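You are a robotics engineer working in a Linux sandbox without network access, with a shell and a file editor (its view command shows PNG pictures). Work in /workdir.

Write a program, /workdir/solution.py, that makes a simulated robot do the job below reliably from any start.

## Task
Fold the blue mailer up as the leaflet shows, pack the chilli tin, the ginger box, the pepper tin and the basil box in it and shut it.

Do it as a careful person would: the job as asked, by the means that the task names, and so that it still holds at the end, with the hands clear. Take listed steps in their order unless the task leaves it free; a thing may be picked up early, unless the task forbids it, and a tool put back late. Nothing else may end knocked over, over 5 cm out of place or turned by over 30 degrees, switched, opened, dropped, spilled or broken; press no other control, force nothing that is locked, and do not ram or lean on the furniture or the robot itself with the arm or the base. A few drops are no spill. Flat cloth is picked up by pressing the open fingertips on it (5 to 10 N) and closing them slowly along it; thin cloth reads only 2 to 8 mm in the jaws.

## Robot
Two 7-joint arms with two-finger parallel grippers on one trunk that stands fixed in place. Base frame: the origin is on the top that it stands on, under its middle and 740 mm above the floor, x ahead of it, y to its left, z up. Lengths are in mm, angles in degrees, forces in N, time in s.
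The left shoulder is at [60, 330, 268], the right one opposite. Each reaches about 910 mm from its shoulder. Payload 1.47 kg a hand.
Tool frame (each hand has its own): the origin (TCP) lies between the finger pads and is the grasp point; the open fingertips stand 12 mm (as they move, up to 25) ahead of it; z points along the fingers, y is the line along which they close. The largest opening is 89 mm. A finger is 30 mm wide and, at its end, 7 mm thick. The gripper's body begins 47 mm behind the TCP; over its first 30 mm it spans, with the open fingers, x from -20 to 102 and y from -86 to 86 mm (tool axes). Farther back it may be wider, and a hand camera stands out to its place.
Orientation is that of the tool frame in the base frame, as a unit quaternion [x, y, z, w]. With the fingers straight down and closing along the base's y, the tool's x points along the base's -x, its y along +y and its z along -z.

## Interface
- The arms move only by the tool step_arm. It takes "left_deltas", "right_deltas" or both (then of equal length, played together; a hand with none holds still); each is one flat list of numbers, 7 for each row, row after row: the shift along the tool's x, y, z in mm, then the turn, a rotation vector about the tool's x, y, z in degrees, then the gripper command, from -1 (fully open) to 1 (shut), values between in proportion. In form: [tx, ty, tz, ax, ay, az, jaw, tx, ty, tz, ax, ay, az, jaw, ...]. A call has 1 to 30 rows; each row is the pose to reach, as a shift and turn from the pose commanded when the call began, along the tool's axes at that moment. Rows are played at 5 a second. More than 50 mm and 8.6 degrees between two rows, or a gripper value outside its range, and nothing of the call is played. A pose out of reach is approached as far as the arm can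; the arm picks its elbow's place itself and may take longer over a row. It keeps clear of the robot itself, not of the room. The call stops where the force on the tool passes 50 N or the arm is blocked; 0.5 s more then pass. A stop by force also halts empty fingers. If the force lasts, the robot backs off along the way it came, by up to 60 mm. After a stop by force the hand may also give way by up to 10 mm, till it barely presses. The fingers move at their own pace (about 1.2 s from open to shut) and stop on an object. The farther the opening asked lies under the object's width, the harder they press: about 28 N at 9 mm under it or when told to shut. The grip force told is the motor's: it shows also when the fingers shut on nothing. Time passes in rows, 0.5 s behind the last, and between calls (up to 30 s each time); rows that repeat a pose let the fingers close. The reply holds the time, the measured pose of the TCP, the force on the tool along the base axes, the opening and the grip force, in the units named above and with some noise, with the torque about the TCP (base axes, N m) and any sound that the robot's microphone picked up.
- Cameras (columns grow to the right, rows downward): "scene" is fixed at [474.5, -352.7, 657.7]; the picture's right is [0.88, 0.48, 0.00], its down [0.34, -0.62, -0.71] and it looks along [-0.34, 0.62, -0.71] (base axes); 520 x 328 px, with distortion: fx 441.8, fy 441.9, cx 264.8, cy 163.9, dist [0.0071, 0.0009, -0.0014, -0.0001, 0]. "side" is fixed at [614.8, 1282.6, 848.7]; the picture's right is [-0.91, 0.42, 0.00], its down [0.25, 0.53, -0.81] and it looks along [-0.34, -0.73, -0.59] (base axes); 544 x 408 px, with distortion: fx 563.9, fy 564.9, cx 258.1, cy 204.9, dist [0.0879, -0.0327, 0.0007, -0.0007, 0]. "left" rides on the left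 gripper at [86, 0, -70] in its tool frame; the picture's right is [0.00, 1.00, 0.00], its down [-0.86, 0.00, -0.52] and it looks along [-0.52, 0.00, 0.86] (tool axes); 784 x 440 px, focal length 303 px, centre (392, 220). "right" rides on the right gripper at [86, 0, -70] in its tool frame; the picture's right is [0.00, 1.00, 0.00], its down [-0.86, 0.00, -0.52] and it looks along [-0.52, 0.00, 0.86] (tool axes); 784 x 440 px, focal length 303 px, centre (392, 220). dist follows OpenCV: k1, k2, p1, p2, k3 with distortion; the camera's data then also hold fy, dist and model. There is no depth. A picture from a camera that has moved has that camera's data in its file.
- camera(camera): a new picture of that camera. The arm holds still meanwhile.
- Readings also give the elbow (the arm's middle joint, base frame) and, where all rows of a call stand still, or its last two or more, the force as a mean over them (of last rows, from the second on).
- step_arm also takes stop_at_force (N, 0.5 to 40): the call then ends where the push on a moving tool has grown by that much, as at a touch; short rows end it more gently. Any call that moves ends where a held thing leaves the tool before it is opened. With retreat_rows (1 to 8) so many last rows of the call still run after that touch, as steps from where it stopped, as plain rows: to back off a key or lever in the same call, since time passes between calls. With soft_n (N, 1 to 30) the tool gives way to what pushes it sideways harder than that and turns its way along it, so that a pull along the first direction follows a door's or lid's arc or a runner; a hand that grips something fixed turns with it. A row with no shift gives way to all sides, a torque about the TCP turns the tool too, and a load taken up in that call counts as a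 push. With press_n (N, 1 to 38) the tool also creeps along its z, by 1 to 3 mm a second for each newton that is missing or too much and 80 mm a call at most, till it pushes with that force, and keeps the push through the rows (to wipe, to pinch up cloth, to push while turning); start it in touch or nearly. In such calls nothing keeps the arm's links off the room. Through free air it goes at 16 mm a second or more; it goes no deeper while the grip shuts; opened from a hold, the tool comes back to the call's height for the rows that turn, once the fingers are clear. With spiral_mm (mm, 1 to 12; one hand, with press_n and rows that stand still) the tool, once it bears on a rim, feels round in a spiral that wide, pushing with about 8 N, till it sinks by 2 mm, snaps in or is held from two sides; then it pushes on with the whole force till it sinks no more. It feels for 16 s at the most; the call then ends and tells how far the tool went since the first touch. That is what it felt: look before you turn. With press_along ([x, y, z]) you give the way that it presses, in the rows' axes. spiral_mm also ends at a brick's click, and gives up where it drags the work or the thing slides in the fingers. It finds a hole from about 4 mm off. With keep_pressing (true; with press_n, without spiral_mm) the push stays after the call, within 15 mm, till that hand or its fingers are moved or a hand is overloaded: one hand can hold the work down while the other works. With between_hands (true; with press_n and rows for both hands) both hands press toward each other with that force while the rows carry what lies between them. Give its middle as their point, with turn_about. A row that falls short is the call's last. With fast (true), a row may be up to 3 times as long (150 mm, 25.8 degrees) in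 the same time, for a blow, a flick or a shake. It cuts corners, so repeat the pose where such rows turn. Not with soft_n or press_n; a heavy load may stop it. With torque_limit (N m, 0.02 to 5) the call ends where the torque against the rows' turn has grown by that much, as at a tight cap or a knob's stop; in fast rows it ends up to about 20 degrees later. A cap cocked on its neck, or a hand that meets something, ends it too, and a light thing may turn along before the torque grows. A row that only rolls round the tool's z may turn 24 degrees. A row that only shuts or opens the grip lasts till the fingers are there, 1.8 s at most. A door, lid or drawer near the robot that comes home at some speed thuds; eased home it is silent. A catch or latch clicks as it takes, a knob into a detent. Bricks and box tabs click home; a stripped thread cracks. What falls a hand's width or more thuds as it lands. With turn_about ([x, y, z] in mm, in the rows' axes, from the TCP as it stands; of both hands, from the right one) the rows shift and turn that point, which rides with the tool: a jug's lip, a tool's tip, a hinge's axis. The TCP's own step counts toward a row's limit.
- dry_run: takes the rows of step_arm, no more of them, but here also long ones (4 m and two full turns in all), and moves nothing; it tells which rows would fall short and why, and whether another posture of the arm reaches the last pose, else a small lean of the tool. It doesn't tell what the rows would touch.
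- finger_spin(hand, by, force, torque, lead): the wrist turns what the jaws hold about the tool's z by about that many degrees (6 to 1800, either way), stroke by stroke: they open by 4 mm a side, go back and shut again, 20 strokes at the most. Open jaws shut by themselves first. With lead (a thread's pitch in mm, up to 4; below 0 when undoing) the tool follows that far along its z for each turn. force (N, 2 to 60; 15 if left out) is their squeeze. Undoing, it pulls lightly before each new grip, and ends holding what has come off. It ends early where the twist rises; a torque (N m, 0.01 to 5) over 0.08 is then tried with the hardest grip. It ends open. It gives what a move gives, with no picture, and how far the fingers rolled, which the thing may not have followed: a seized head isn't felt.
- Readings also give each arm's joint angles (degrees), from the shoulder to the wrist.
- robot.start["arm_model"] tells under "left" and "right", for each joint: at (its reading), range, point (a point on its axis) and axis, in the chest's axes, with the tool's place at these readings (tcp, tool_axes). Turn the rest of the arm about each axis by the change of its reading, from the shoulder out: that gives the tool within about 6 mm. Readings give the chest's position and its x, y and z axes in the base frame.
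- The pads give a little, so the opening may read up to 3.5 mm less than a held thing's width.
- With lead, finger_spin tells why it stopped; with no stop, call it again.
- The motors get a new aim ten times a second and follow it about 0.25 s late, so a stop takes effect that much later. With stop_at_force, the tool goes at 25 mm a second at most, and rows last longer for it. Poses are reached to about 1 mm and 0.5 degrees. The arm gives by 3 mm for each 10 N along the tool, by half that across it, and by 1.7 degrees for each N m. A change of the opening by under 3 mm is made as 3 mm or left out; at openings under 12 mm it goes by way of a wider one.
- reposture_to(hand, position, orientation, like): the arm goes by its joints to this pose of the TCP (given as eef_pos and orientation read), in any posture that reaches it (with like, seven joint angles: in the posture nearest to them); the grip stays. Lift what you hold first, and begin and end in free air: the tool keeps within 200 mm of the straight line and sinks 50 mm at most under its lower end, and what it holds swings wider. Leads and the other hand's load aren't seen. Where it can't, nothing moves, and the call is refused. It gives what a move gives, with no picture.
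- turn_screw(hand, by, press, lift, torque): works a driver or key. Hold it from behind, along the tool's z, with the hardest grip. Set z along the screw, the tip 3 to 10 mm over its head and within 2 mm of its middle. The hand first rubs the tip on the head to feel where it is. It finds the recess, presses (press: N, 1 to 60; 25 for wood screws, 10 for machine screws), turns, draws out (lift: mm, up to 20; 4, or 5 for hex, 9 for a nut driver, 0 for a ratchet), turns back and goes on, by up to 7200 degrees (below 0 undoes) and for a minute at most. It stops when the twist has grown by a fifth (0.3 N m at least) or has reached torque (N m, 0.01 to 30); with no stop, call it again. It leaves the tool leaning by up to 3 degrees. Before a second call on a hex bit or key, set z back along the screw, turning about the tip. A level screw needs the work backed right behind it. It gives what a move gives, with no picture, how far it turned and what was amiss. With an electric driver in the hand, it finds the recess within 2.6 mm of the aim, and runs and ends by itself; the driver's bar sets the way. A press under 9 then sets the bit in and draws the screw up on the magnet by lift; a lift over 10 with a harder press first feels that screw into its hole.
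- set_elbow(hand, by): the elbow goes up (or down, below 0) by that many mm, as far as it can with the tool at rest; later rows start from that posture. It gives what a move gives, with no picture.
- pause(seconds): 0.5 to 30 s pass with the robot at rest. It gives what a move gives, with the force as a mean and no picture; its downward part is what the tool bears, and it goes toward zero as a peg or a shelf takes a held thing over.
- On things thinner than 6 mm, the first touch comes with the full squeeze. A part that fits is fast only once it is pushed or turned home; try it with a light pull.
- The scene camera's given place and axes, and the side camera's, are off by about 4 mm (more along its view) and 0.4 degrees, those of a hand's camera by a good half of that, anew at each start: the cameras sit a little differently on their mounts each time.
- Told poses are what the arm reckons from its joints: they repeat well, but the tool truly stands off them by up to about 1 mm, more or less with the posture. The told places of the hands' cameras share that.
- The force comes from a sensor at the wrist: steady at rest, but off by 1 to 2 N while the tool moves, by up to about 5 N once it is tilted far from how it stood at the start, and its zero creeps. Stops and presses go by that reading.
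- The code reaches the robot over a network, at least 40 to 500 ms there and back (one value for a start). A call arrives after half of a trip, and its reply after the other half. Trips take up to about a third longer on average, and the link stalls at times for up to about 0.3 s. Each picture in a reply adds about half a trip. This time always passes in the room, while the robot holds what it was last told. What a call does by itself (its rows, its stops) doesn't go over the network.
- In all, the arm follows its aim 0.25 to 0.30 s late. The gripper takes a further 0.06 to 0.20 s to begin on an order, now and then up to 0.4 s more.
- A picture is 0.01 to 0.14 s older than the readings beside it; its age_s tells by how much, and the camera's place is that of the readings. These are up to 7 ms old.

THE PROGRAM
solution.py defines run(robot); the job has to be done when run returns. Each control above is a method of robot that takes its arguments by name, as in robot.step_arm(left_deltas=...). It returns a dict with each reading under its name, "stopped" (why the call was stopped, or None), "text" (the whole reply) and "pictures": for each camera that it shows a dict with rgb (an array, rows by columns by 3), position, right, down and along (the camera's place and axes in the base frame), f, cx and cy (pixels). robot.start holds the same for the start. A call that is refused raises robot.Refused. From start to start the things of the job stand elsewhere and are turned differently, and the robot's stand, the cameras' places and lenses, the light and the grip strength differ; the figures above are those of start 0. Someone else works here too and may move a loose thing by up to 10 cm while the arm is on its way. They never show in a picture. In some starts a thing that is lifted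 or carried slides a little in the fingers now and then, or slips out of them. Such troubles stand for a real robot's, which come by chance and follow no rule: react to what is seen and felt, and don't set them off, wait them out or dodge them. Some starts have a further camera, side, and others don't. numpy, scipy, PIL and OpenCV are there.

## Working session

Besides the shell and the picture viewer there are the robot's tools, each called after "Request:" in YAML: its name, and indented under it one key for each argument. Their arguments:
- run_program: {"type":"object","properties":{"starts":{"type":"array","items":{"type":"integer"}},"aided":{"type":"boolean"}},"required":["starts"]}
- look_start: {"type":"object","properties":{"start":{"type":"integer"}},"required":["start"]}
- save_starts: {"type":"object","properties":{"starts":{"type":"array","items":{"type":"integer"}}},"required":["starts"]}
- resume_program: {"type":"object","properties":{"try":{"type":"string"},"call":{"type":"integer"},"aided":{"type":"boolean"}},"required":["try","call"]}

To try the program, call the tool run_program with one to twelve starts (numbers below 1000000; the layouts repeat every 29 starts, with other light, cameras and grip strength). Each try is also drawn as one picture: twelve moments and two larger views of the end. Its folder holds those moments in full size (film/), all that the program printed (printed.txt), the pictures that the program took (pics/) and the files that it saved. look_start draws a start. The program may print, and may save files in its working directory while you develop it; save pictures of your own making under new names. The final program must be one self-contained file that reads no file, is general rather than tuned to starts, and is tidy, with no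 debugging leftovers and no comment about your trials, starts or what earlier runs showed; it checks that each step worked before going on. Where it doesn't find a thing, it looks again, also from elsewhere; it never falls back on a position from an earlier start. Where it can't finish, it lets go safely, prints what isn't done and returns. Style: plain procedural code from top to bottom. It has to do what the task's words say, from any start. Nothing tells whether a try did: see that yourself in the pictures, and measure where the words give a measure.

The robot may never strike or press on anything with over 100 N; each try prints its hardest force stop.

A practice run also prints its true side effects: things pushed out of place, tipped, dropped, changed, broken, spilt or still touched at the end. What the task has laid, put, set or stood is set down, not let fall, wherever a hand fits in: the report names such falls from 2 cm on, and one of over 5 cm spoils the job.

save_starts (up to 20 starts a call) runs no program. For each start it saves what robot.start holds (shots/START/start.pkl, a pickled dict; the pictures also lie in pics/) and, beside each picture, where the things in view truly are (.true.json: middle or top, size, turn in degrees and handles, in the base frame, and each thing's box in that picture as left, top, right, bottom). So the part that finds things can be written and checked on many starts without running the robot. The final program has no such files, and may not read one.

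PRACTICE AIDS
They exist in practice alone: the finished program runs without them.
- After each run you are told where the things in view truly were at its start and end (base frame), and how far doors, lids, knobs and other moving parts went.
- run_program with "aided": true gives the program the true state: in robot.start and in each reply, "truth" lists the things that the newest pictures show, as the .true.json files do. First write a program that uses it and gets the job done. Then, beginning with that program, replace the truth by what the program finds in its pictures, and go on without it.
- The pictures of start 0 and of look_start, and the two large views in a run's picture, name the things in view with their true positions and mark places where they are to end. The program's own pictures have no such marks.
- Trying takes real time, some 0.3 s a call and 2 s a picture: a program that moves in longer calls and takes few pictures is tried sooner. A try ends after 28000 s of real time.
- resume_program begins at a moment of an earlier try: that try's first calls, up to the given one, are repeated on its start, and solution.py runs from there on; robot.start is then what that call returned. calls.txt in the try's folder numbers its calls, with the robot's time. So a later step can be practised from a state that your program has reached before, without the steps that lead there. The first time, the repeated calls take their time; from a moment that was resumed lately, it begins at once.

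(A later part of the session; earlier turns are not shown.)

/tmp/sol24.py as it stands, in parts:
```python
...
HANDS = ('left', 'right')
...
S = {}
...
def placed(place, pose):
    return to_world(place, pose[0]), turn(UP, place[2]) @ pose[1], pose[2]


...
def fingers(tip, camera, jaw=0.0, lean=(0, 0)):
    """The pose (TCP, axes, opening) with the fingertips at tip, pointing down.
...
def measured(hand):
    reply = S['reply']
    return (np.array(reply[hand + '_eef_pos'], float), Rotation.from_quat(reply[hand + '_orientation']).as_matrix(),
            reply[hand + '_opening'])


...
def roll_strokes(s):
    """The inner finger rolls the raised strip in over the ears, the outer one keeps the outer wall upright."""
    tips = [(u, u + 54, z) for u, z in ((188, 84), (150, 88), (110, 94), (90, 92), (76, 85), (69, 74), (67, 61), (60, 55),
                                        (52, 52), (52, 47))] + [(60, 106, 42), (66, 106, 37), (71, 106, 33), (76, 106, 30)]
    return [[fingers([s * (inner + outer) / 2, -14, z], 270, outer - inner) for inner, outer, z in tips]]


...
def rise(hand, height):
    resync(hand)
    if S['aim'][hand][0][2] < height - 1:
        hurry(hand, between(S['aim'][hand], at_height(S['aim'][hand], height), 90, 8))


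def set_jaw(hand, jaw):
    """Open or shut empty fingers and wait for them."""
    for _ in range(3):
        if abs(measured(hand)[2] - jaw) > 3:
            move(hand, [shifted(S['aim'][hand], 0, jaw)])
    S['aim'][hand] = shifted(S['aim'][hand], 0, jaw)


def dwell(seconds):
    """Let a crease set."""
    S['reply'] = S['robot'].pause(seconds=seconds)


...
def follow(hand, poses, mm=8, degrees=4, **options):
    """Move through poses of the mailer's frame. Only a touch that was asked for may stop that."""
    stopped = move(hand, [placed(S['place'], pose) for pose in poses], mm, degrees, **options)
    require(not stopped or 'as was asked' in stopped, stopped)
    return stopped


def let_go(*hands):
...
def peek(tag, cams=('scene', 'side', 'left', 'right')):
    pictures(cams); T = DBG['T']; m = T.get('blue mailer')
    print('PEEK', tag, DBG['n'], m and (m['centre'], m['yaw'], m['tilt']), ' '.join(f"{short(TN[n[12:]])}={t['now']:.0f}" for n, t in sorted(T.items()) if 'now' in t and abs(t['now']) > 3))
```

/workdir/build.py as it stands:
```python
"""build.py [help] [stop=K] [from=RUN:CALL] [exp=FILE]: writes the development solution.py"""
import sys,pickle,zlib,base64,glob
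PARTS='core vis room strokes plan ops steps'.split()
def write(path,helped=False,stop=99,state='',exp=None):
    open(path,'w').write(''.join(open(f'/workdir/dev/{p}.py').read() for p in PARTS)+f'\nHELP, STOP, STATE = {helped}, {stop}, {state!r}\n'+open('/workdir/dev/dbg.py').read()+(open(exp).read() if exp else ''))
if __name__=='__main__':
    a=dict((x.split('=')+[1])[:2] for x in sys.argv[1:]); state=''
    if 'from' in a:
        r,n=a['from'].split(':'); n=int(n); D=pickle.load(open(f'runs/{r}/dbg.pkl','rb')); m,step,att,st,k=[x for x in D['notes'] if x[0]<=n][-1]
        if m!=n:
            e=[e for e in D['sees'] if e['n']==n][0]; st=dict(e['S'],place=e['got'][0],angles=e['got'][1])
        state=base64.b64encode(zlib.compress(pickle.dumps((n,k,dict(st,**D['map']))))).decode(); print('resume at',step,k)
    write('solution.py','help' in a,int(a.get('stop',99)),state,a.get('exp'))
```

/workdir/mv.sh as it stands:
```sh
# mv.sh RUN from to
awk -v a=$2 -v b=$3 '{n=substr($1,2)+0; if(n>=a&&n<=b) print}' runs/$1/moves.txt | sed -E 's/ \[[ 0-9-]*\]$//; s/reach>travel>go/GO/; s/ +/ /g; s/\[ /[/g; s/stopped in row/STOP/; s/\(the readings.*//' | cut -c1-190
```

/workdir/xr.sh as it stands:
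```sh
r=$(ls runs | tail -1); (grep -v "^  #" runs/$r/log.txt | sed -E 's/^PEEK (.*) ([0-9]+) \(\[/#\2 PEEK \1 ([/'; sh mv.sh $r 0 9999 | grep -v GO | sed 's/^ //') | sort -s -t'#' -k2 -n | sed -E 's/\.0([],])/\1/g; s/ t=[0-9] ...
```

```bash
cd /workdir && sh xr.sh
```

```text
end 352 530.4 1
#301 PEEK start ([293, -69, 2], -44, 0) lfe=89 li=22 lo=85 lt=31 rbe=78 rfe=82
#302 l tip [-105.1 -13.8 85.4] F [-0.4 -0.4 0.5] oF [0.3 -0.3 12. ] op 49.6 
#303 PEEK (80, 130, 85) ([293, -69, 2], -44, 0) lbe=90 lfe=90 li=25 lo=89 lt=37 rbe=78 rfe=82
#304 l tip [-101.5 -14.2 76.3] F [0.6 0.7 2.2] oF [0.4 -0.2 12.3] op 49.6 
#305 PEEK (78, 126, 75) ([293, -69, 2], -44, 0) lbe=90 lfe=90 li=31 lo=88 lt=47 rbe=78 rfe=82
#306 l tip [-99.4 -14.3 65.5] F [0.7 0.5 2.6] oF [0.3 -0.1 11.8] op 42.8 
#307 PEEK (78, 121, 65) ([293, -69, 2], -44, 0) lbe=89 lfe=89 li=36 lo=86 lt=62 rbe=78 rfe=82
#308 l tip [-97.3 -14.4 58.1] F [-0.1 0.6 3.3] oF [0.2 -0.9 13.5] op 43.1 
#309 PEEK (76, 118, 57) ([293, -69, 2], -44, 0) lbe=89 lfe=89 li=37 lo=86 lt=73 rbe=78 rfe=82
#310 l tip [-90.6 -14.7 50.9] F [-2.3 -0.4 3.4] oF [0.1 -0.7 14. ] op 39.5 
#311 PEEK (70, 109, 50) ([293, -69, 2], -44, 0) lbe=89 lfe=89 li=36 lo=87 lt=82 rbe=78 rfe=82
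#312 l tip [-88. -14.5 44.2] F [-2.6 -0.6 4.4] oF [0.3 -0.4 13.8] op 37.5 
#313 PEEK (68, 106, 43) ([293, -69, 2], -44, 0) lbe=90 lfe=90 li=35 lo=90 lt=88 rbe=78 rfe=82
#314 l tip [-88.1 -14.4 36.9] F [-0.1 0.1 2.9] oF [0.5 -0.8 13.7] op 37.2 
#315 PEEK (69, 106, 36) ([293, -69, 2], -44, 0) lbe=90 lfe=90 li=34 lo=90 lt=97 rbe=78 rfe=82
#316 l tip [-89.1 -14.4 30.5] F [-1.1 0.2 3.6] oF [0.3 -0.6 13.7] op 35.3 
#317 PEEK (72, 106, 29) ([293, -69, 2], -44, 0) lbe=90 lfe=90 li=41 lo=90 lt=99 rbe=78 rfe=82
#318 l tip [-92.9 -14.3 24.2] F [-3.8 -0.7 6.3] oF [0.2 -0.4 13.9] op 27.2 
#319 PEEK (77, 106, 23) ([293, -69, 2], -44, 0) lbe=90 lfe=90 li=55 lo=90 lt=99 rbe=78 rfe=82
#320 l tip [-94.6 -14.3 21.6] F [-2. 1. 7.3] oF [0.7 -0.7 14. ] op 24.4 
#321 PEEK (83, 106, 19) ([293, -69, 2], -44, 0) lbe=90 lfe=90 li=60 lo=90 lt=99 rbe=78 rfe=82
#322 l tip [-95.6 -14.4 21.3] F [-0.8 0.6 9. ] oF [0.3 -0.6 14. ] op 23.2 
#323 PEEK (89, 106, 17) ([293, -69, 2], -44, 0) lbe=90 lfe=90 li=63 lo=89 lt=98 rbe=78 rfe=82
#324 l tip [-95.9 -14.3 21.4] F [3.4 1.3 7.1] oF [0.3 -0.5 13.7] op 22.7 
#325 PEEK (93, 106, 17) ([293, -69, 2], -44, 0) lbe=90 lfe=90 li=66 lo=89 lt=96 rbe=78 rfe=82
#326 l tip [-95.9 -14.4 21.4] F [2.9 2.3 9.7] oF [0.7 -0.6 13.3] op 22.7 
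#327 PEEK (96, 105, 17) ([293, -69, 2], -44, 0) lbe=90 lfe=90 li=67 lo=89 lt=95 rbe=78 rfe=82
#328 l tip [-96. -14.5 21.2] F [-1.3 3.6 19.5] oF [0.1 -0.3 13.3] op 22.4 
#329 PEEK down ([293, -69, 2], -44, 0) lbe=90 lfe=90 li=68 lo=89 lt=95 rbe=78 rfe=82
#330 l tip [-100.1 -14.1 14. ] F [1.3 -0.4 -0.2] oF [0.3 -0.4 13.4] op 40.9 
#331 PEEK open ([293, -69, 2], -44, 0) lbe=90 lfe=90 li=64 lo=89 lt=95 rbe=78 rfe=82
#332 l tip [-100.7 -13.8 82. ] F [0.1 -0. -0.2] oF [0.1 -0. 12.3] op 40.3 
#333 l set_jaw tip [-101.9 -13.9 82.4] F [-3.7 0.7 4.6] oF [-0.3 0.1 12.1] op 14.8 
#334 l set_jaw tip [-101.8 -13.8 82.4] F [-3.7 0.9 4.8] oF [-0.1 0.2 12. ] op 14.8 
#335 l set_jaw tip [-101.8 -13.9 82.4] F [-3.7 0.7 4.6] oF [-0. -0.1 11.9] op 14.8 
#336 l tip [-101.2 -12.4 70.9] F [-4.3 -3.8 4.9] oF [0.8 -0.4 11.8] op 15.7 
#337 PEEK rim70 ([294, -68, 2], -44, 0) lbe=86 lfe=88 li=28 lo=42 lt=80 rbe=77 rfe=82
#338 l tip [-102. -11.8 66.7] F [-4.5 -3.2 4.7] oF [1. -0.2 11.8] op 16.0 
#339 PEEK rim66 ([294, -68, 2], -44, 0) lbe=85 lfe=88 li=30 lo=39 lt=84 rbe=77 rfe=82
#340 l tip [-101.8 -11.6 63.9] F [-4. -3.1 4.6] oF [1.1 -0. 11.9] op 16.0 
#341 PEEK rim63 ([294, -68, 2], -44, 0) lbe=85 lfe=88 li=32 lo=38 lt=86 rbe=77 rfe=81
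#342 l tip [-101.4 -10.9 61.7] F [-3.8 -1.5 5.1] oF [1.1 -0.2 11.6] op 10.1 
#343 PEEK rim60 ([294, -68, 2], -44, 0) lbe=84 lfe=88 li=37 lo=34 lt=86 rbe=77 rfe=81
#344 l tip [-101.1 -10.9 61.6] F [-4.1 -2.1 5.7] oF [1. -0.3 12. ] op 10.9 
#345 PEEK rim57 ([294, -68, 2], -44, 0) lbe=87 lfe=88 li=37 lo=33 lt=86 rbe=77 rfe=81
#346 l rise tip [-100.3 -9.9 119.6] F [-0.4 -0.7 -1. ] oF [2.2 0.2 11.9] op 3.9 
#347 r let_go tip [101.6 3.9 55.4] F [-0.4 -0.2 -0.5] oF [0.3 0.1 -0.7] op 19.9 
#352 PEEK free ([320, -91, 5], -44, 2) back=76 lfe=88 li=22 lo=45 lt=35 rbe=79 rfe=83
```

```bash
cd /workdir && cat > dev/x1.py <<'E'
def main():
    hand, s = 'left', -1
    S['aim'][hand] = placed(S['place'], roll_strokes(s)[0][3])
    P = lambda i, o, z: fingers([s * (i + o) / 2, -14, z], 270, o - i)
    follow(hand, [P(*w) for w in ((80,130,85),(78,126,75),(78,121,65),(76,118,57),(70,109,50),(68,106,43),(69,106,36),(72,106,30))], 5); peek('a', [hand])
    for w in ((77,106,29),(82,106,31),(87,106,34),(92,106,36),(96,105,37)):
        follow(hand, [P(*w)] * 2, 4); peek(str(w), [hand])
    if measured(hand)[2] > 12:
        follow(hand, [P(100,100,38)] * 2, 4); peek('full', [hand])
        follow(hand, [P(96,105,37)] * 2, 4); peek('light', [hand])
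    follow(hand, [P(96,105,22)], 3); peek('down', [hand])
    follow(hand, [P(80,120,24)] * 2, 4); peek('open', [hand])
    follow(hand, [P(80,120,82)], 25)
    set_jaw(hand, 0.0)
    for z in (66, 63, 60):
        follow(hand, [fingers([s * 100, -10, z], 270)], 3); peek(f'rim{z}', [hand])
    rise(hand, 150)
    let_go(*HANDS); dwell(2); peek('free')
E
python build.py help from=042_start24:299 exp=dev/x1.py
```

```text
resume at roll_first_wall 7
```

Request:
resume_program:
  try: "042_start24"
  call: 303
  aided: true

```text
start 24: the program ran to its end; ended at 525 s after 39 calls; force stops 0; side effects: parcel left inner is still touched; picture: runs/045_start24/film.png
truly, at the start (base frame, mm): blue mailer middle [230.0, -156.0, 2.0], turned 80.0 degrees; chilli tin middle [353.0, 206.0, 15.0], turned 91.0 degrees; blue mailer inside top [226.0, -155.0, 3.0], turned 80.0 degrees; ginger box middle [273.0, 205.0, 15.0], turned 91.0 degrees; pepper tin middle [193.0, 204.0, 15.0], turned 91.0 degrees; basil box middle [113.0, 202.0, 15.0], turned 91.0 degrees; blue mailer right front ear middle [344.0, -47.0, 2.0], turned to -0.0 degrees (shut 90.0, open 0.0); blue mailer front wall middle [322.0, -173.0, 2.0], turned to 0.0 degrees (shut 90.0, open 0.0); blue mailer right outer wall middle [255.0, -23.0, 2.0], turned to 0.0 degrees (shut 90.0, open 0.0); blue mailer right wall top middle [261.0, 11.0, 2.0], turned to 0.0 degrees (shut 90.0, open 0.0); blue mailer right inner wall middle [267.0, 45.0, 2.0], turned to 0.0 degrees (shut 90.0, open 0.0); blue mailer right back ear middle [163.0, -14.0, 2.0], turned to 0.0 degrees (shut 90.0, open 0.0); white parts tray middle [233.0, 204.0, 6.0], turned 91.0 degrees; blue mailer left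 front ear middle [297.0, -298.0, 2.0], turned to -0.0 degrees (shut 90.0, open 0.0); blue mailer back wall middle [139.0, -139.0, 2.0], turned to -0.0 degrees (shut 90.0, open 0.0); blue mailer left outer wall middle [206.0, -289.0, 2.0], turned to 0.0 degrees (shut 90.0, open 0.0)
truly, at the end (base frame, mm): blue mailer middle [307.0, -76.0, 7.0], turned -44.0 degrees; chilli tin middle [353.0, 206.0, 15.0], turned 91.0 degrees; blue mailer inside top [310.0, -73.0, 8.0], turned -44.0 degrees; ginger box middle [273.0, 205.0, 15.0], turned 91.0 degrees; pepper tin middle [193.0, 204.0, 15.0], turned 91.0 degrees; basil box middle [113.0, 202.0, 15.0], turned 91.0 degrees; blue mailer left inner wall middle [215.0, 13.0, 95.0], turned to 26.5 degrees (shut 90.0, open 0.0); blue mailer right back ear middle [416.0, -121.0, 37.0], turned to 73.1 degrees (shut 90.0, open 0.0); blue mailer right front ear middle [345.0, -190.0, 42.0], turned to 79.2 degrees (shut 90.0, open 0.0); blue mailer left wall top middle [205.0, 23.0, 65.0], turned to 39.8 degrees (shut 90.0, open 0.0); blue mailer right outer wall middle [404.0, -170.0, 2.0], turned to 2.7 degrees (shut 90.0, open 0.0); blue mailer right lid wing middle [459.0, -92.0, 120.0], turned to -1.5 degrees (shut 90.0, open 0.0); blue mailer left front ear middle [197.0, -46.0, 52.0], turned to 87.7 degrees (shut 90.0, open 0.0); blue mailer left lid wing middle [293.0, 68.0, 132.0], turned to 0.1 degrees (shut 90.0, open 0.0); blue mailer left outer wall middle [219.0, 10.0, 37.0], turned to 49.2 degrees (shut 90.0, open 0.0); blue mailer left back ear middle [264.0, 25.0, 48.0], turned to 84.2 degrees (shut 90.0, open 0.0)
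truly, parts that move: blue mailer right front ear turns from 90 (shut) to 0 (open) degrees: -0 at the start, -0 to 82.2 on the way, 79.2 at the end; blue mailer front wall turns from 90 (shut) to 0 (open) degrees: 0 at the start, 0 to 0 on the way, 0 at the end; blue mailer right outer wall turns from 90 (shut) to 0 (open) degrees: 0 at the start, 0 to 3.1 on the way, 2.7 at the end; blue mailer right wall top turns from 90 (shut) to 0 (open) degrees: 0 at the start, -0.2 to 0 on the way, -0.2 at the end; blue mailer right inner wall turns from 90 (shut) to 0 (open) degrees: 0 at the start, 0 to 0 on the way, 0 at the end; blue mailer right back ear turns from 90 (shut) to 0 (open) degrees: 0 at the start, 0 to 78.2 on the way, 73.1 at the end; blue mailer left front ear turns from 90 (shut) to 0 (open) degrees: -0 at the start, -0 to 90 on the way, 87.7 at the end; blue mailer back wall turns from 90 (shut) to 0 (open) degrees: -0 at the start, -0 to -0 on the way, -0 at the end
```

```bash
cd /workdir && sh xr.sh
```

```text
end 338 523.9 1
#301 l tip [-89.9 -14.4 30.5] F [-1.7 -0.2 2.9] oF [-0.1 -0.5 14. ] op 33.6 
#302 PEEK a ([293, -69, 2], -44, 0) lbe=90 lfe=90 li=44 lo=90 lt=98 rbe=78 rfe=82
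#303 l tip [-92. -14.1 29.6] F [-0.4 -0.1 1. ] oF [0. -1.5 4. ] op 28.8 STOP 2 (left hand): the held thing left the tool 
#304 l tip [-92. -14.1 29.6] F [-2.8 0.9 3.5] oF [0.2 -1.3 4.1] op 28.8 
#305 PEEK (77, 106, 29) ([293, -69, 2], -44, 0) lbe=90 lfe=90 li=50 lo=90 lt=99 rbe=78 rfe=82
#306 l tip [-94.3 -13.9 30.3] F [-0.6 0.1 -0.6] oF [0.7 -1.4 5.2] op 23.5 
#307 PEEK (82, 106, 31) ([294, -69, 2], -44, 0) lbe=90 lfe=90 li=57 lo=90 lt=99 rbe=78 rfe=82
#308 l tip [-96. -13.8 33.9] F [1.5 0. -0.7] oF [0.4 -1. 5. ] op 20.7 
#309 PEEK (87, 106, 34) ([294, -68, 4], -43, 1) lbe=90 lfe=90 li=62 lo=90 lt=98 rbe=78 rfe=82
#310 l tip [-98.9 -14.1 35.4] F [0.7 1. -0.3] oF [0.3 -0.7 4.9] op 19.9 
#311 PEEK (92, 106, 36) ([292, -67, 5], -43, 2) lbe=90 lfe=90 li=65 lo=89 lt=96 rbe=76 rfe=80
#312 l tip [-99.7 -14. 37.2] F [2.5 0.9 -0.3] oF [-0.1 -1.5 5. ] op 19.3 
#313 PEEK (96, 105, 37) ([291, -66, 5], -43, 2) lbe=90 lfe=90 li=70 lo=89 lt=93 rbe=75 rfe=80
#314 l tip [-99.8 -14.1 37.2] F [1.5 0.6 0.3] oF [-0.1 -1.5 5.1] op 19.3 
#315 PEEK full ([291, -66, 5], -43, 2) lbe=90 lfe=90 li=70 lo=89 lt=93 rbe=75 rfe=80
#316 l tip [-100.1 -13.8 36.8] F [1.6 0.6 0.6] oF [-0.3 -1.4 4.9] op 19.3 
#317 PEEK light ([291, -66, 5], -43, 2) lbe=90 lfe=90 li=71 lo=89 lt=92 rbe=75 rfe=79
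#318 l tip [-100.4 -14. 29.9] F [-9. 4.3 22.7] oF [-0.2 -1.8 6. ] op 19.3 
#319 PEEK down ([291, -66, 2], -43, 0) lbe=90 lfe=90 li=73 lo=90 lt=90 rbe=73 rfe=78
#320 l tip [-99.2 -14. 24.3] F [1. 0.1 0.4] oF [0.1 -2. 6.2] op 40.3 
#321 PEEK open ([291, -66, 2], -43, 0) lbe=89 lfe=89 li=60 lo=88 lt=90 rbe=73 rfe=78
#322 l tip [-101. -13.9 82.3] F [-0.2 0.2 -0.3] oF [-0. -1.6 5.9] op 40.0 
#323 l set_jaw tip [-100.7 -13.9 82.2] F [-2.5 0.5 3.4] oF [0. -1.5 6. ] op 13.2 
#324 l set_jaw tip [-100.7 -13.9 82.2] F [-2.3 0.6 3.3] oF [0.4 -1.7 5.9] op 13.2 
#325 l set_jaw tip [-100.7 -13.9 82.2] F [-2.5 0.6 3.4] oF [0.1 -1.7 5.6] op 13.2 
#326 l tip [-101.7 -11.3 66.2] F [-3.4 -2.5 3.6] oF [0.8 -0.7 5.6] op 11.5 
#327 PEEK rim66 ([293, -64, 2], -44, 0) lbe=84 lfe=88 li=37 lo=39 lt=80 rbe=70 rfe=76
#328 l tip [-101.8 -10.6 63.9] F [-3.8 -2.1 4. ] oF [1.1 -0.6 5.2] op 10.1 
#329 PEEK rim63 ([293, -64, 2], -44, 0) lbe=84 lfe=88 li=37 lo=37 lt=84 rbe=70 rfe=76
#330 l tip [-100.9 -10.6 63.2] F [-5.1 -0.1 9.7] oF [1. -0.5 5.3] op 9.2 
#331 PEEK rim60 ([293, -64, 2], -44, 0) lbe=86 lfe=88 li=37 lo=37 lt=85 rbe=70 rfe=76
#332 l rise tip [-100.1 -10.4 120.8] F [-0.2 -0.6 -0.4] oF [0.7 -0.3 5.6] op 3.1 
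#333 r let_go tip [102.8 8.4 62.8] F [-0. -0.3 -0.2] oF [0.3 -0.1 -0.4] op 19.9 
#338 PEEK free ([307, -76, 7], -44, 3) lbe=84 lfe=88 li=26 lo=49 lt=40 rbe=73 rfe=79
```

```bash
cd /workdir && ls && wc -l dev/*.py && cat dev/core.py
```

```text
b.sh
build.py
c4.py
c5.py
dev
dev_bak1
dev_bak2
dq.sh
ed.py
ev.py
l.sh
lg.sh
m.py
maps
mv.sh
pics
pk.py
pv.py
runs
shots
solution.py
start0
sv.py
t2.py
tr.py
xr.sh
     6 dev/c1.py
     8 dev/c2.py
    11 dev/c3.py
    91 dev/chk.py
   311 dev/core.py
    81 dev/dbg.py
    74 dev/dbg_old.py
    28 dev/dry.py
    19 dev/e1.py
    26 dev/e2.py
    15 dev/e3.py
    32 dev/e4.py
    52 dev/e5.py
    43 dev/e6.py
    60 dev/e7.py
    48 dev/e8.py
    30 dev/e9.py
    11 dev/g.py
    60 dev/h.py
    15 dev/k0.py
    10 dev/k1.py
     8 dev/k2.py
   121 dev/lib0.py
    40 dev/m1.py
    21 dev/m10.py
    16 dev/m11.py
    10 dev/m2.py
    44 dev/m3.py
     9 dev/m4.py
    48 dev/m5.py
    20 dev/m6.py
     4 dev/m7.py
     4 dev/m8.py
     6 dev/m9.py
    15 dev/mapview.py
    28 dev/mock.py
   364 dev/ops.py
   227 dev/ops_old.py
   321 dev/ops_v2.py
   168 dev/plan.py
    68 dev/room.py
   374 dev/steps.py
   195 dev/strokes.py
    12 dev/top.py
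   233 dev/vis.py
    24 dev/viz.py
    18 dev/x1.py
  3429 total
"""Fold the blue mailer, pack the four spices in it and shut it."""
import heapq

import cv2
import numpy as np
from scipy.ndimage import distance_transform_edt
from scipy.sparse import coo_matrix
from scipy.sparse.csgraph import dijkstra
from scipy.spatial.transform import Rotation

HANDS = ('left', 'right')
OTHER = {'left': 'right', 'right': 'left'}
UP = np.array([0.0, 0.0, 1.0])
OPEN = 88.8
S = {}


class Failed(Exception):
    """A step that could not be done."""


def require(condition, trouble):
    if not condition:
        raise Failed(trouble)


# ---------------------------------------------------------------- geometry

def unit(v):
    v = np.asarray(v, float)
    return v / np.maximum(np.linalg.norm(v, axis=-1, keepdims=True), 1e-9)


def sin(degrees):
    return np.sin(np.radians(degrees))


def cos(degrees):
    return np.cos(np.radians(degrees))


def heading(v):
    return np.degrees(np.arctan2(v[..., 1], v[..., 0]))


def wrap(degrees):
    return (degrees + 180) % 360 - 180


def turn(axis, degrees):
    return cv2.Rodrigues(unit(axis) * np.radians(degrees))[0]


def steps(first, last, most):
    return np.linspace(first, last, int(np.ceil(abs(last - first) / most)) + 1)


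def to_world(place, points):
    """Points in the mailer's frame, given its place (x, y, yaw), in the base frame."""
    return np.asarray(points, float) @ turn(UP, place[2]).T + [place[0], place[1], 0]


def to_mailer(place, points):
    return (np.asarray(points, float) - [place[0], place[1], 0]) @ turn(UP, place[2])


def points_at(places, points):
    """Points of the mailer's frame in the base frame, for each of many places."""
    c, s = cos(places[:, 2:3]), sin(places[:, 2:3])
    return np.dstack([places[:, :1] + c * points[:, 0] - s * points[:, 1], places[:, 1:2] + s * points[:, 0] + c * points[:, 1],
                      0 * c + points[:, 2]])


def placed(place, pose):
    return to_world(place, pose[0]), turn(UP, place[2]) @ pose[1], pose[2]


def tip_length(jaw):
    """How far the fingertips stand ahead of the TCP."""
    return np.interp(jaw, [0, 10, 20, 35, 50, 65, 78, OPEN], [25.0, 25.8, 26.2, 25.3, 23.8, 21.1, 16.9, 13.1])


def fingers(tip, camera, jaw=0.0, lean=(0, 0)):
    """The pose (TCP, axes, opening) with the fingertips at tip, pointing down.

    camera is the heading of the hand's camera; lean tilts the wrist by that many degrees along x and y.
    """
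    axes = turn([-lean[1], lean[0], 0], np.hypot(*lean)) @ turn(UP, camera) @ np.diag([1.0, -1.0, -1.0])
    return np.asarray(tip, float) - tip_length(jaw) * axes[:, 2], axes, jaw


def touching(point, toward, camera):
    """The pose whose shut fingers reach point with the side that faces toward."""
    tcp, axes, jaw = fingers(point, camera)
    return tcp - axes @ (np.round(toward @ axes) * [15, 7, 0]), axes, jaw


def shifted(pose, by, jaw=None):
    return pose[0] + by, pose[1], pose[2] if jaw is None else jaw


def distance(pose, other):
    """How far two poses are apart, a degree counting as about three quarters of a millimetre."""
    return np.linalg.norm(pose[0] - other[0]) + 30 * np.linalg.norm(pose[1] - other[1])


def at_height(pose, z):
    return shifted(pose, UP * (z - pose[0][2]))


# ---------------------------------------------------------------- the blank
# The mailer's frame: origin in the middle of its floor, u to its right, v toward the lid.
# Each panel: its parent, a point of its crease, the way it extends, and its outline when flat.

PANELS = {
    'floor': (None, (0, 0), (0, 1), [(-103.2, -61.5), (103.2, -61.5), (103.2, 61.5), (-103.2, 61.5)]),
    'front': ('floor', (0, -61.5), (0, -1), [(-100, -61.5), (-100, -124), (-10.5, -124), (-7.4, -116.6), (0, -113.5),
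                                             (7.4, -116.6), (10.5, -124), (100, -124), (100, -61.5)]),
    'back': ('floor', (0, 61.5), (0, 1), [(100, 61.5), (100, 124.4), (-100, 124.4), (-100, 61.5)]),
    'lid': ('back', (0, 124.4), (0, 1), [(92, 124.4), (92, 244), (-92, 244), (-92, 124.4)]),
    'flap': ('lid', (0, 244), (0, 1), [(87, 244), (87, 282), (81, 295), (68, 300.5), (-68, 300.5), (-81, 295),
                                       (-87, 282), (-87, 244)]),
}
SIDES = {1: 'right', -1: 'left'}
EAR = [(100, 65), (153, 65), (156.5, 68), (156.5, 106.5), (132, 120), (100, 122)]
WING = [(92, 128), (100, 128), (110, 134), (124, 147), (136, 163), (145.5, 177), (145.5, 218), (92, 237)]
for _s, _side in SIDES.items():
    for _name, _parent, _outline in (
            ('front ear', 'front', [(u, -v) for u, v in EAR[::-1]]),
            ('back ear', 'back', EAR),
            ('wing', 'lid', WING),
            ('outer', 'floor', [(103.2, -62.5), (166.4, -62.5), (166.4, 62.5), (103.2, 62.5)]),
            ('top', _side + ' outer', [(166.4, -59), (173.1, -59), (173.1, 59), (166.4, 59)]),
            ('inner', _side + ' top', [(173.1, -58.5), (234, -55.5), (234, 55.5), (173.1, 58.5)])):
        PANELS[_side + ' ' + _name] = (_parent, (_s * _outline[0][0], 0), (_s, 0), [(_s * u, v) for u, v in _outline][::_s])


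def grid_on(outline):
    """Points some 25 mm apart that cover a flat panel."""
    low, high = np.min(outline, 0), np.max(outline, 0)
    return np.array([(u, v, 1.5) for u in steps(low[0], high[0], 25) for v in steps(low[1], high[1], 25)
                     if cv2.pointPolygonTest(np.float32(outline), (u, v), True) > -8])


GRIDS = {name: grid_on(panel[3]) for name, panel in PANELS.items()}


def panel_frames(angles):
    """For each panel the turn and shift that carry its flat points to their folded places."""
    frames = {None: (np.eye(3), np.zeros(3))}
    for name, (parent, crease, way, _) in PANELS.items():
        fold = turn([way[1], -way[0], 0], angles.get(name, 0.0))
        pivot = np.array([crease[0], crease[1], 1.5])
        axes, shift = frames[parent]
        frames[name] = axes @ fold, shift + axes @ (pivot - fold @ pivot)
    return frames


def on_panel(angles, name, u, v, z=1.5):
    axes, shift = panel_frames(angles)[name]
    return axes @ [u, v, z] + shift


# ---------------------------------------------------------------- the arms

UPPER_ARM, FOREARM, FOREARM_KINK, WRIST_BEHIND, WRIST_ASIDE = 297.7, 351.2, 12.75, 246.7, 76.0
# Balls (x, y, z, radius) that cover the hand, in its tool frame, and the stand's pole, in the base frame.
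HAND_BALLS = np.array([[0, 7, 8, 17], [0, -7, 8, 17], [0, 30, -42, 23], [0, -30, -42, 23], [2, 21, -72, 34],
                       [2, -21, -72, 34], [0, 15, -115, 39], [0, -15, -115, 39], [-38, 0, -100, 26], [94, 0, -80, 25],
                       [60, 0, -108, 18], [0, 0, -165, 50], [0, 0, -215, 48], [0, 0, -255, 50]], float)
JAW_SHARE = np.r_[0.5, -0.5, 0.4, -0.4, np.zeros(10)]
POLE_BALLS = np.array([[0, 0, 20, 55], [35, 0, 90, 45], [-30, 0, 100, 55], [-90, 0, 90, 45], [-40, 0, 190, 40],
                       [-55, 0, 260, 40], [-70, 0, 330, 40], [-85, 0, 400, 40], [-100, 0, 470, 40], [-115, 0, 540, 40]], float)


def posture(hand, tcp, axes):
    """Elbow, wrist, joint angles and spare reach for tool poses (arrays), with the elbow straight up."""
    shoulder, z = S['shoulder'][hand], axes[..., 2]
    aside = unit((shoulder - tcp + WRIST_BEHIND * z) * [1, 1, 0])
    for _ in range(8):
        wrist = tcp - WRIST_BEHIND * z + WRIST_ASIDE * aside
        line = wrist - shoulder
        span, out = np.linalg.norm(line, axis=-1), unit(line * [1, 1, 0])
        d = np.clip(span, 60, UPPER_ARM + FOREARM - 0.1)
        slope = np.degrees(np.arcsin(line[..., 2] / span))
        rise = slope + np.degrees(np.arccos((d * d + UPPER_ARM ** 2 - FOREARM ** 2) / (2 * d * UPPER_ARM)))
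        dip = slope - np.degrees(np.arccos((d * d + FOREARM ** 2 - UPPER_ARM ** 2) / (2 * d * FOREARM))) - FOREARM_KINK
        forearm = out * cos(dip)[..., None] + UP * sin(dip)[..., None]
        toward = forearm + 0.5 * out
        aside = unit(0.4 * aside + unit(z * np.sum(toward * z, -1, keepdims=True) - toward))
    elbow = shoulder + UPPER_ARM * (out * cos(rise)[..., None] + UP * sin(rise)[..., None])
    plane, pitch_axis = np.cross(UP, out), np.cross(z, aside)
    twist = np.degrees(np.arctan2(np.sum(np.cross(plane, pitch_axis) * forearm, -1), np.sum(plane * pitch_axis, -1)))
    roll = np.degrees(np.arctan2(np.sum(aside * axes[..., 1], -1), -np.sum(aside * axes[..., 0], -1)))
    pitch = np.degrees(np.arctan2(-np.sum(forearm * aside, -1), np.sum(forearm * z, -1)))
    way = -1 if hand == 'left' else 1
    joints = np.stack([way * heading(out), 79.85 - rise, 0 * rise, 10.15 + rise - dip, way * twist,
                       pitch, way * roll], -1)
    return elbow, wrist, joints, UPPER_ARM + FOREARM - span


def gap(balls, others):
    """The least distance between two sets of balls."""
    a, b = balls[..., :, None, :], others[..., None, :, :]
    return (np.sqrt(sum((a[..., k] - b[..., k]) ** 2 for k in range(3))) - a[..., 3] - b[..., 3]).min((-1, -2))


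def stacked(poses):
    return tuple(np.array([pose[k] for pose in poses], float) for k in range(3))


def arm_room(hand, tcp, axes, jaw):
    """For poses (arrays) in the base frame: balls that cover hand and forearm, the room (mm) left to the arm, and its roll."""
    elbow, wrist, joints, reach = posture(hand, tcp, axes)
    local = HAND_BALLS[:, :3] + np.multiply.outer(jaw, JAW_SHARE)[..., None] * [0, 1, 0]
    forearm = wrist[..., None, :] + (elbow - wrist)[..., None, :] * np.array([0, 0.22, 0.45, 0.7, 1.0])[:, None]
    centres = np.concatenate([local @ axes.swapaxes(-1, -2) + tcp[..., None, :], forearm], -2)
    balls = np.float32(np.concatenate([centres, 0 * centres[..., :1] + np.r_[HAND_BALLS[:, 3], [68] * 5][:, None]], -1))
    j1, j2, _, j4, j5, j6, j7 = np.moveaxis(joints, -1, 0)
    room = np.min([reach - 15, 160 - abs(j1), 3 * (j2 + 38), 3 * (178 - j4), 135 - abs(j5), 2 * (j6 + 15), 2 * (150 - j6), 175 - abs(j7),
                   gap(balls[..., :-3, :], S['stand'][hand]), (mapped('clear', balls) - balls[..., 3]).min(-1),
                   mapped('table', tcp) + 10 * np.maximum(tcp[..., 2] - 29, 0)], 0)
    return balls, room, j7


# ---------------------------------------------------------------- moving

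def begin(robot):
    S.clear()
    S.update(robot=robot, reply=robot.start, aim={}, hold=dict.fromkeys(HANDS), angles=dict.fromkeys(PANELS, 0.0), shoulder={},
             spices={}, packed=[], waiting=None, clear=np.full((1, 1, 1), 999.0), table=np.full((1, 1, 1), 999.0),
             mounts={name: np.zeros(6) for name in robot.start['pictures']}, casts=dict.fromkeys(robot.start['pictures'], 0.0))
    for hand in HANDS:
        S['shoulder'][hand] = np.add(robot.start['chest position'], robot.start['arm_model'][hand]['point'][0])
        S['aim'][hand] = measured(hand)
    S['stand'] = {hand: np.vstack([POLE_BALLS] + [[p[0], p[1], z, 105 if own == OTHER.get(hand) and z > 200 else 68]
                                                  for own, p in S['shoulder'].items() for z in (20, 80, 140, 210, 280)])
                  for hand in HANDS + (None,)}


def measured(hand):
    reply = S['reply']
    return (np.array(reply[hand + '_eef_pos'], float), Rotation.from_quat(reply[hand + '_orientation']).as_matrix(),
            reply[hand + '_opening'])


def force(hand):
    return np.array(S['reply'][hand + '_contact_force'], float)


def resync(hand):
    """In free air, take the measured pose for the commanded one where the two have come apart."""
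    (tcp, axes, jaw), (true_tcp, true_axes, _) = S['aim'][hand], measured(hand)
    if np.linalg.norm(true_tcp - tcp) > 1.4:
        tcp = true_tcp
    if np.degrees(Rotation.from_matrix(axes.T @ true_axes).magnitude()) > 0.7:
        axes = true_axes
    S['aim'][hand] = tcp, axes, jaw


def between(a, b, mm, degrees):
    """Poses from a (left out) to b in even steps."""
    spin = Rotation.from_matrix(a[1].T @ b[1]).as_rotvec()
    count = max(1, int(np.ceil(max(np.linalg.norm(b[0] - a[0]) / mm, np.degrees(np.linalg.norm(spin)) / degrees))))
    return [(a[0] + (b[0] - a[0]) * k / count, a[1] @ cv2.Rodrigues(spin * k / count)[0], b[2]) for k in range(1, count + 1)]


def move(hand, poses, mm=45, degrees=8, patience=2, **options):
    """Move a hand through poses of the base frame. Returns why it was stopped, or None."""
    path = []
    for pose in poses:
        path += between(path[-1] if path else S['aim'][hand], pose, mm, degrees)
    while path:
        played, path = [S['aim'][hand]] + path[:30], path[30:]
        tcp, axes, _ = played[0]
        rows = [np.r_[axes.T @ (p - tcp), np.degrees(Rotation.from_matrix(axes.T @ r).as_rotvec()), np.clip(1 - 2 * jaw / OPEN, -1, 1)]
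                for p, r, jaw in played[1:]]
        S['reply'] = S['robot'].step_arm(**{hand + '_deltas': np.ravel(rows).tolist()}, **options)
        stopped, S['aim'][hand] = S['reply']['stopped'], played[-1]
        if stopped:
            line = [(row, pose) for row in range(1, len(played)) for pose in between(played[row - 1], played[row], 0.3, 0.5)]
            row, nearest = min(line, key=lambda entry: distance(entry[1], measured(hand)))
            S['aim'][hand] = nearest if "row's line" in stopped else measured(hand)[:2] + nearest[2:]
            if 'held thing' in stopped and not S['hold'][hand]:
                return move(hand, played[row:] + path, mm, degrees, patience, **options)
            if 'blocked' in stopped and patience and np.linalg.norm(force(hand)) < 8:
                return move(hand, played[row:] + path, mm / 2, degrees / 2, patience - 1, **options)
            return stopped
    return None


def polar(hand, pose):
    """A pose as radius, bearing and height about the shoulder, lean, and roll from straight outward."""
    line, axes = pose[0] - S['shoulder'][hand], pose[1]
    lean = unit(np.cross(-UP, axes[:, 2])) * np.arccos(np.clip(-axes[2, 2], -1, 1))
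    roll = wrap(heading(cv2.Rodrigues(-lean)[0] @ axes[:, 0]) - heading(line))
    return np.array([np.hypot(line[0], line[1]), heading(line), line[2], lean[0], lean[1], roll])


def from_polar(hand, q, jaw):
    axes = cv2.Rodrigues(np.array([q[3], q[4], 0.0]))[0] @ turn(UP, q[1] + q[5]) @ np.diag([1.0, -1.0, -1.0])
    return S['shoulder'][hand] + turn(UP, q[1]) @ [q[0], 0, q[2]], axes, jaw


def arc(hand, start, end, mm):
    """Poses round the shoulder from start to end, which keep the wrist within its roll range."""
    a, b = polar(hand, start), polar(hand, end)
    change = abs(b - a)
    length = np.linalg.norm([change[0], np.radians(change[1]) * max(a[0], b[0]), change[2]])
    count = int(max(length / mm, (abs(b[1] + b[5] - a[1] - a[5]) + np.degrees(change[3] + change[4])) / 18)) + 1
    return [from_polar(hand, a + (b - a) * k / count, end[2]) for k in range(1, count + 1)]
```

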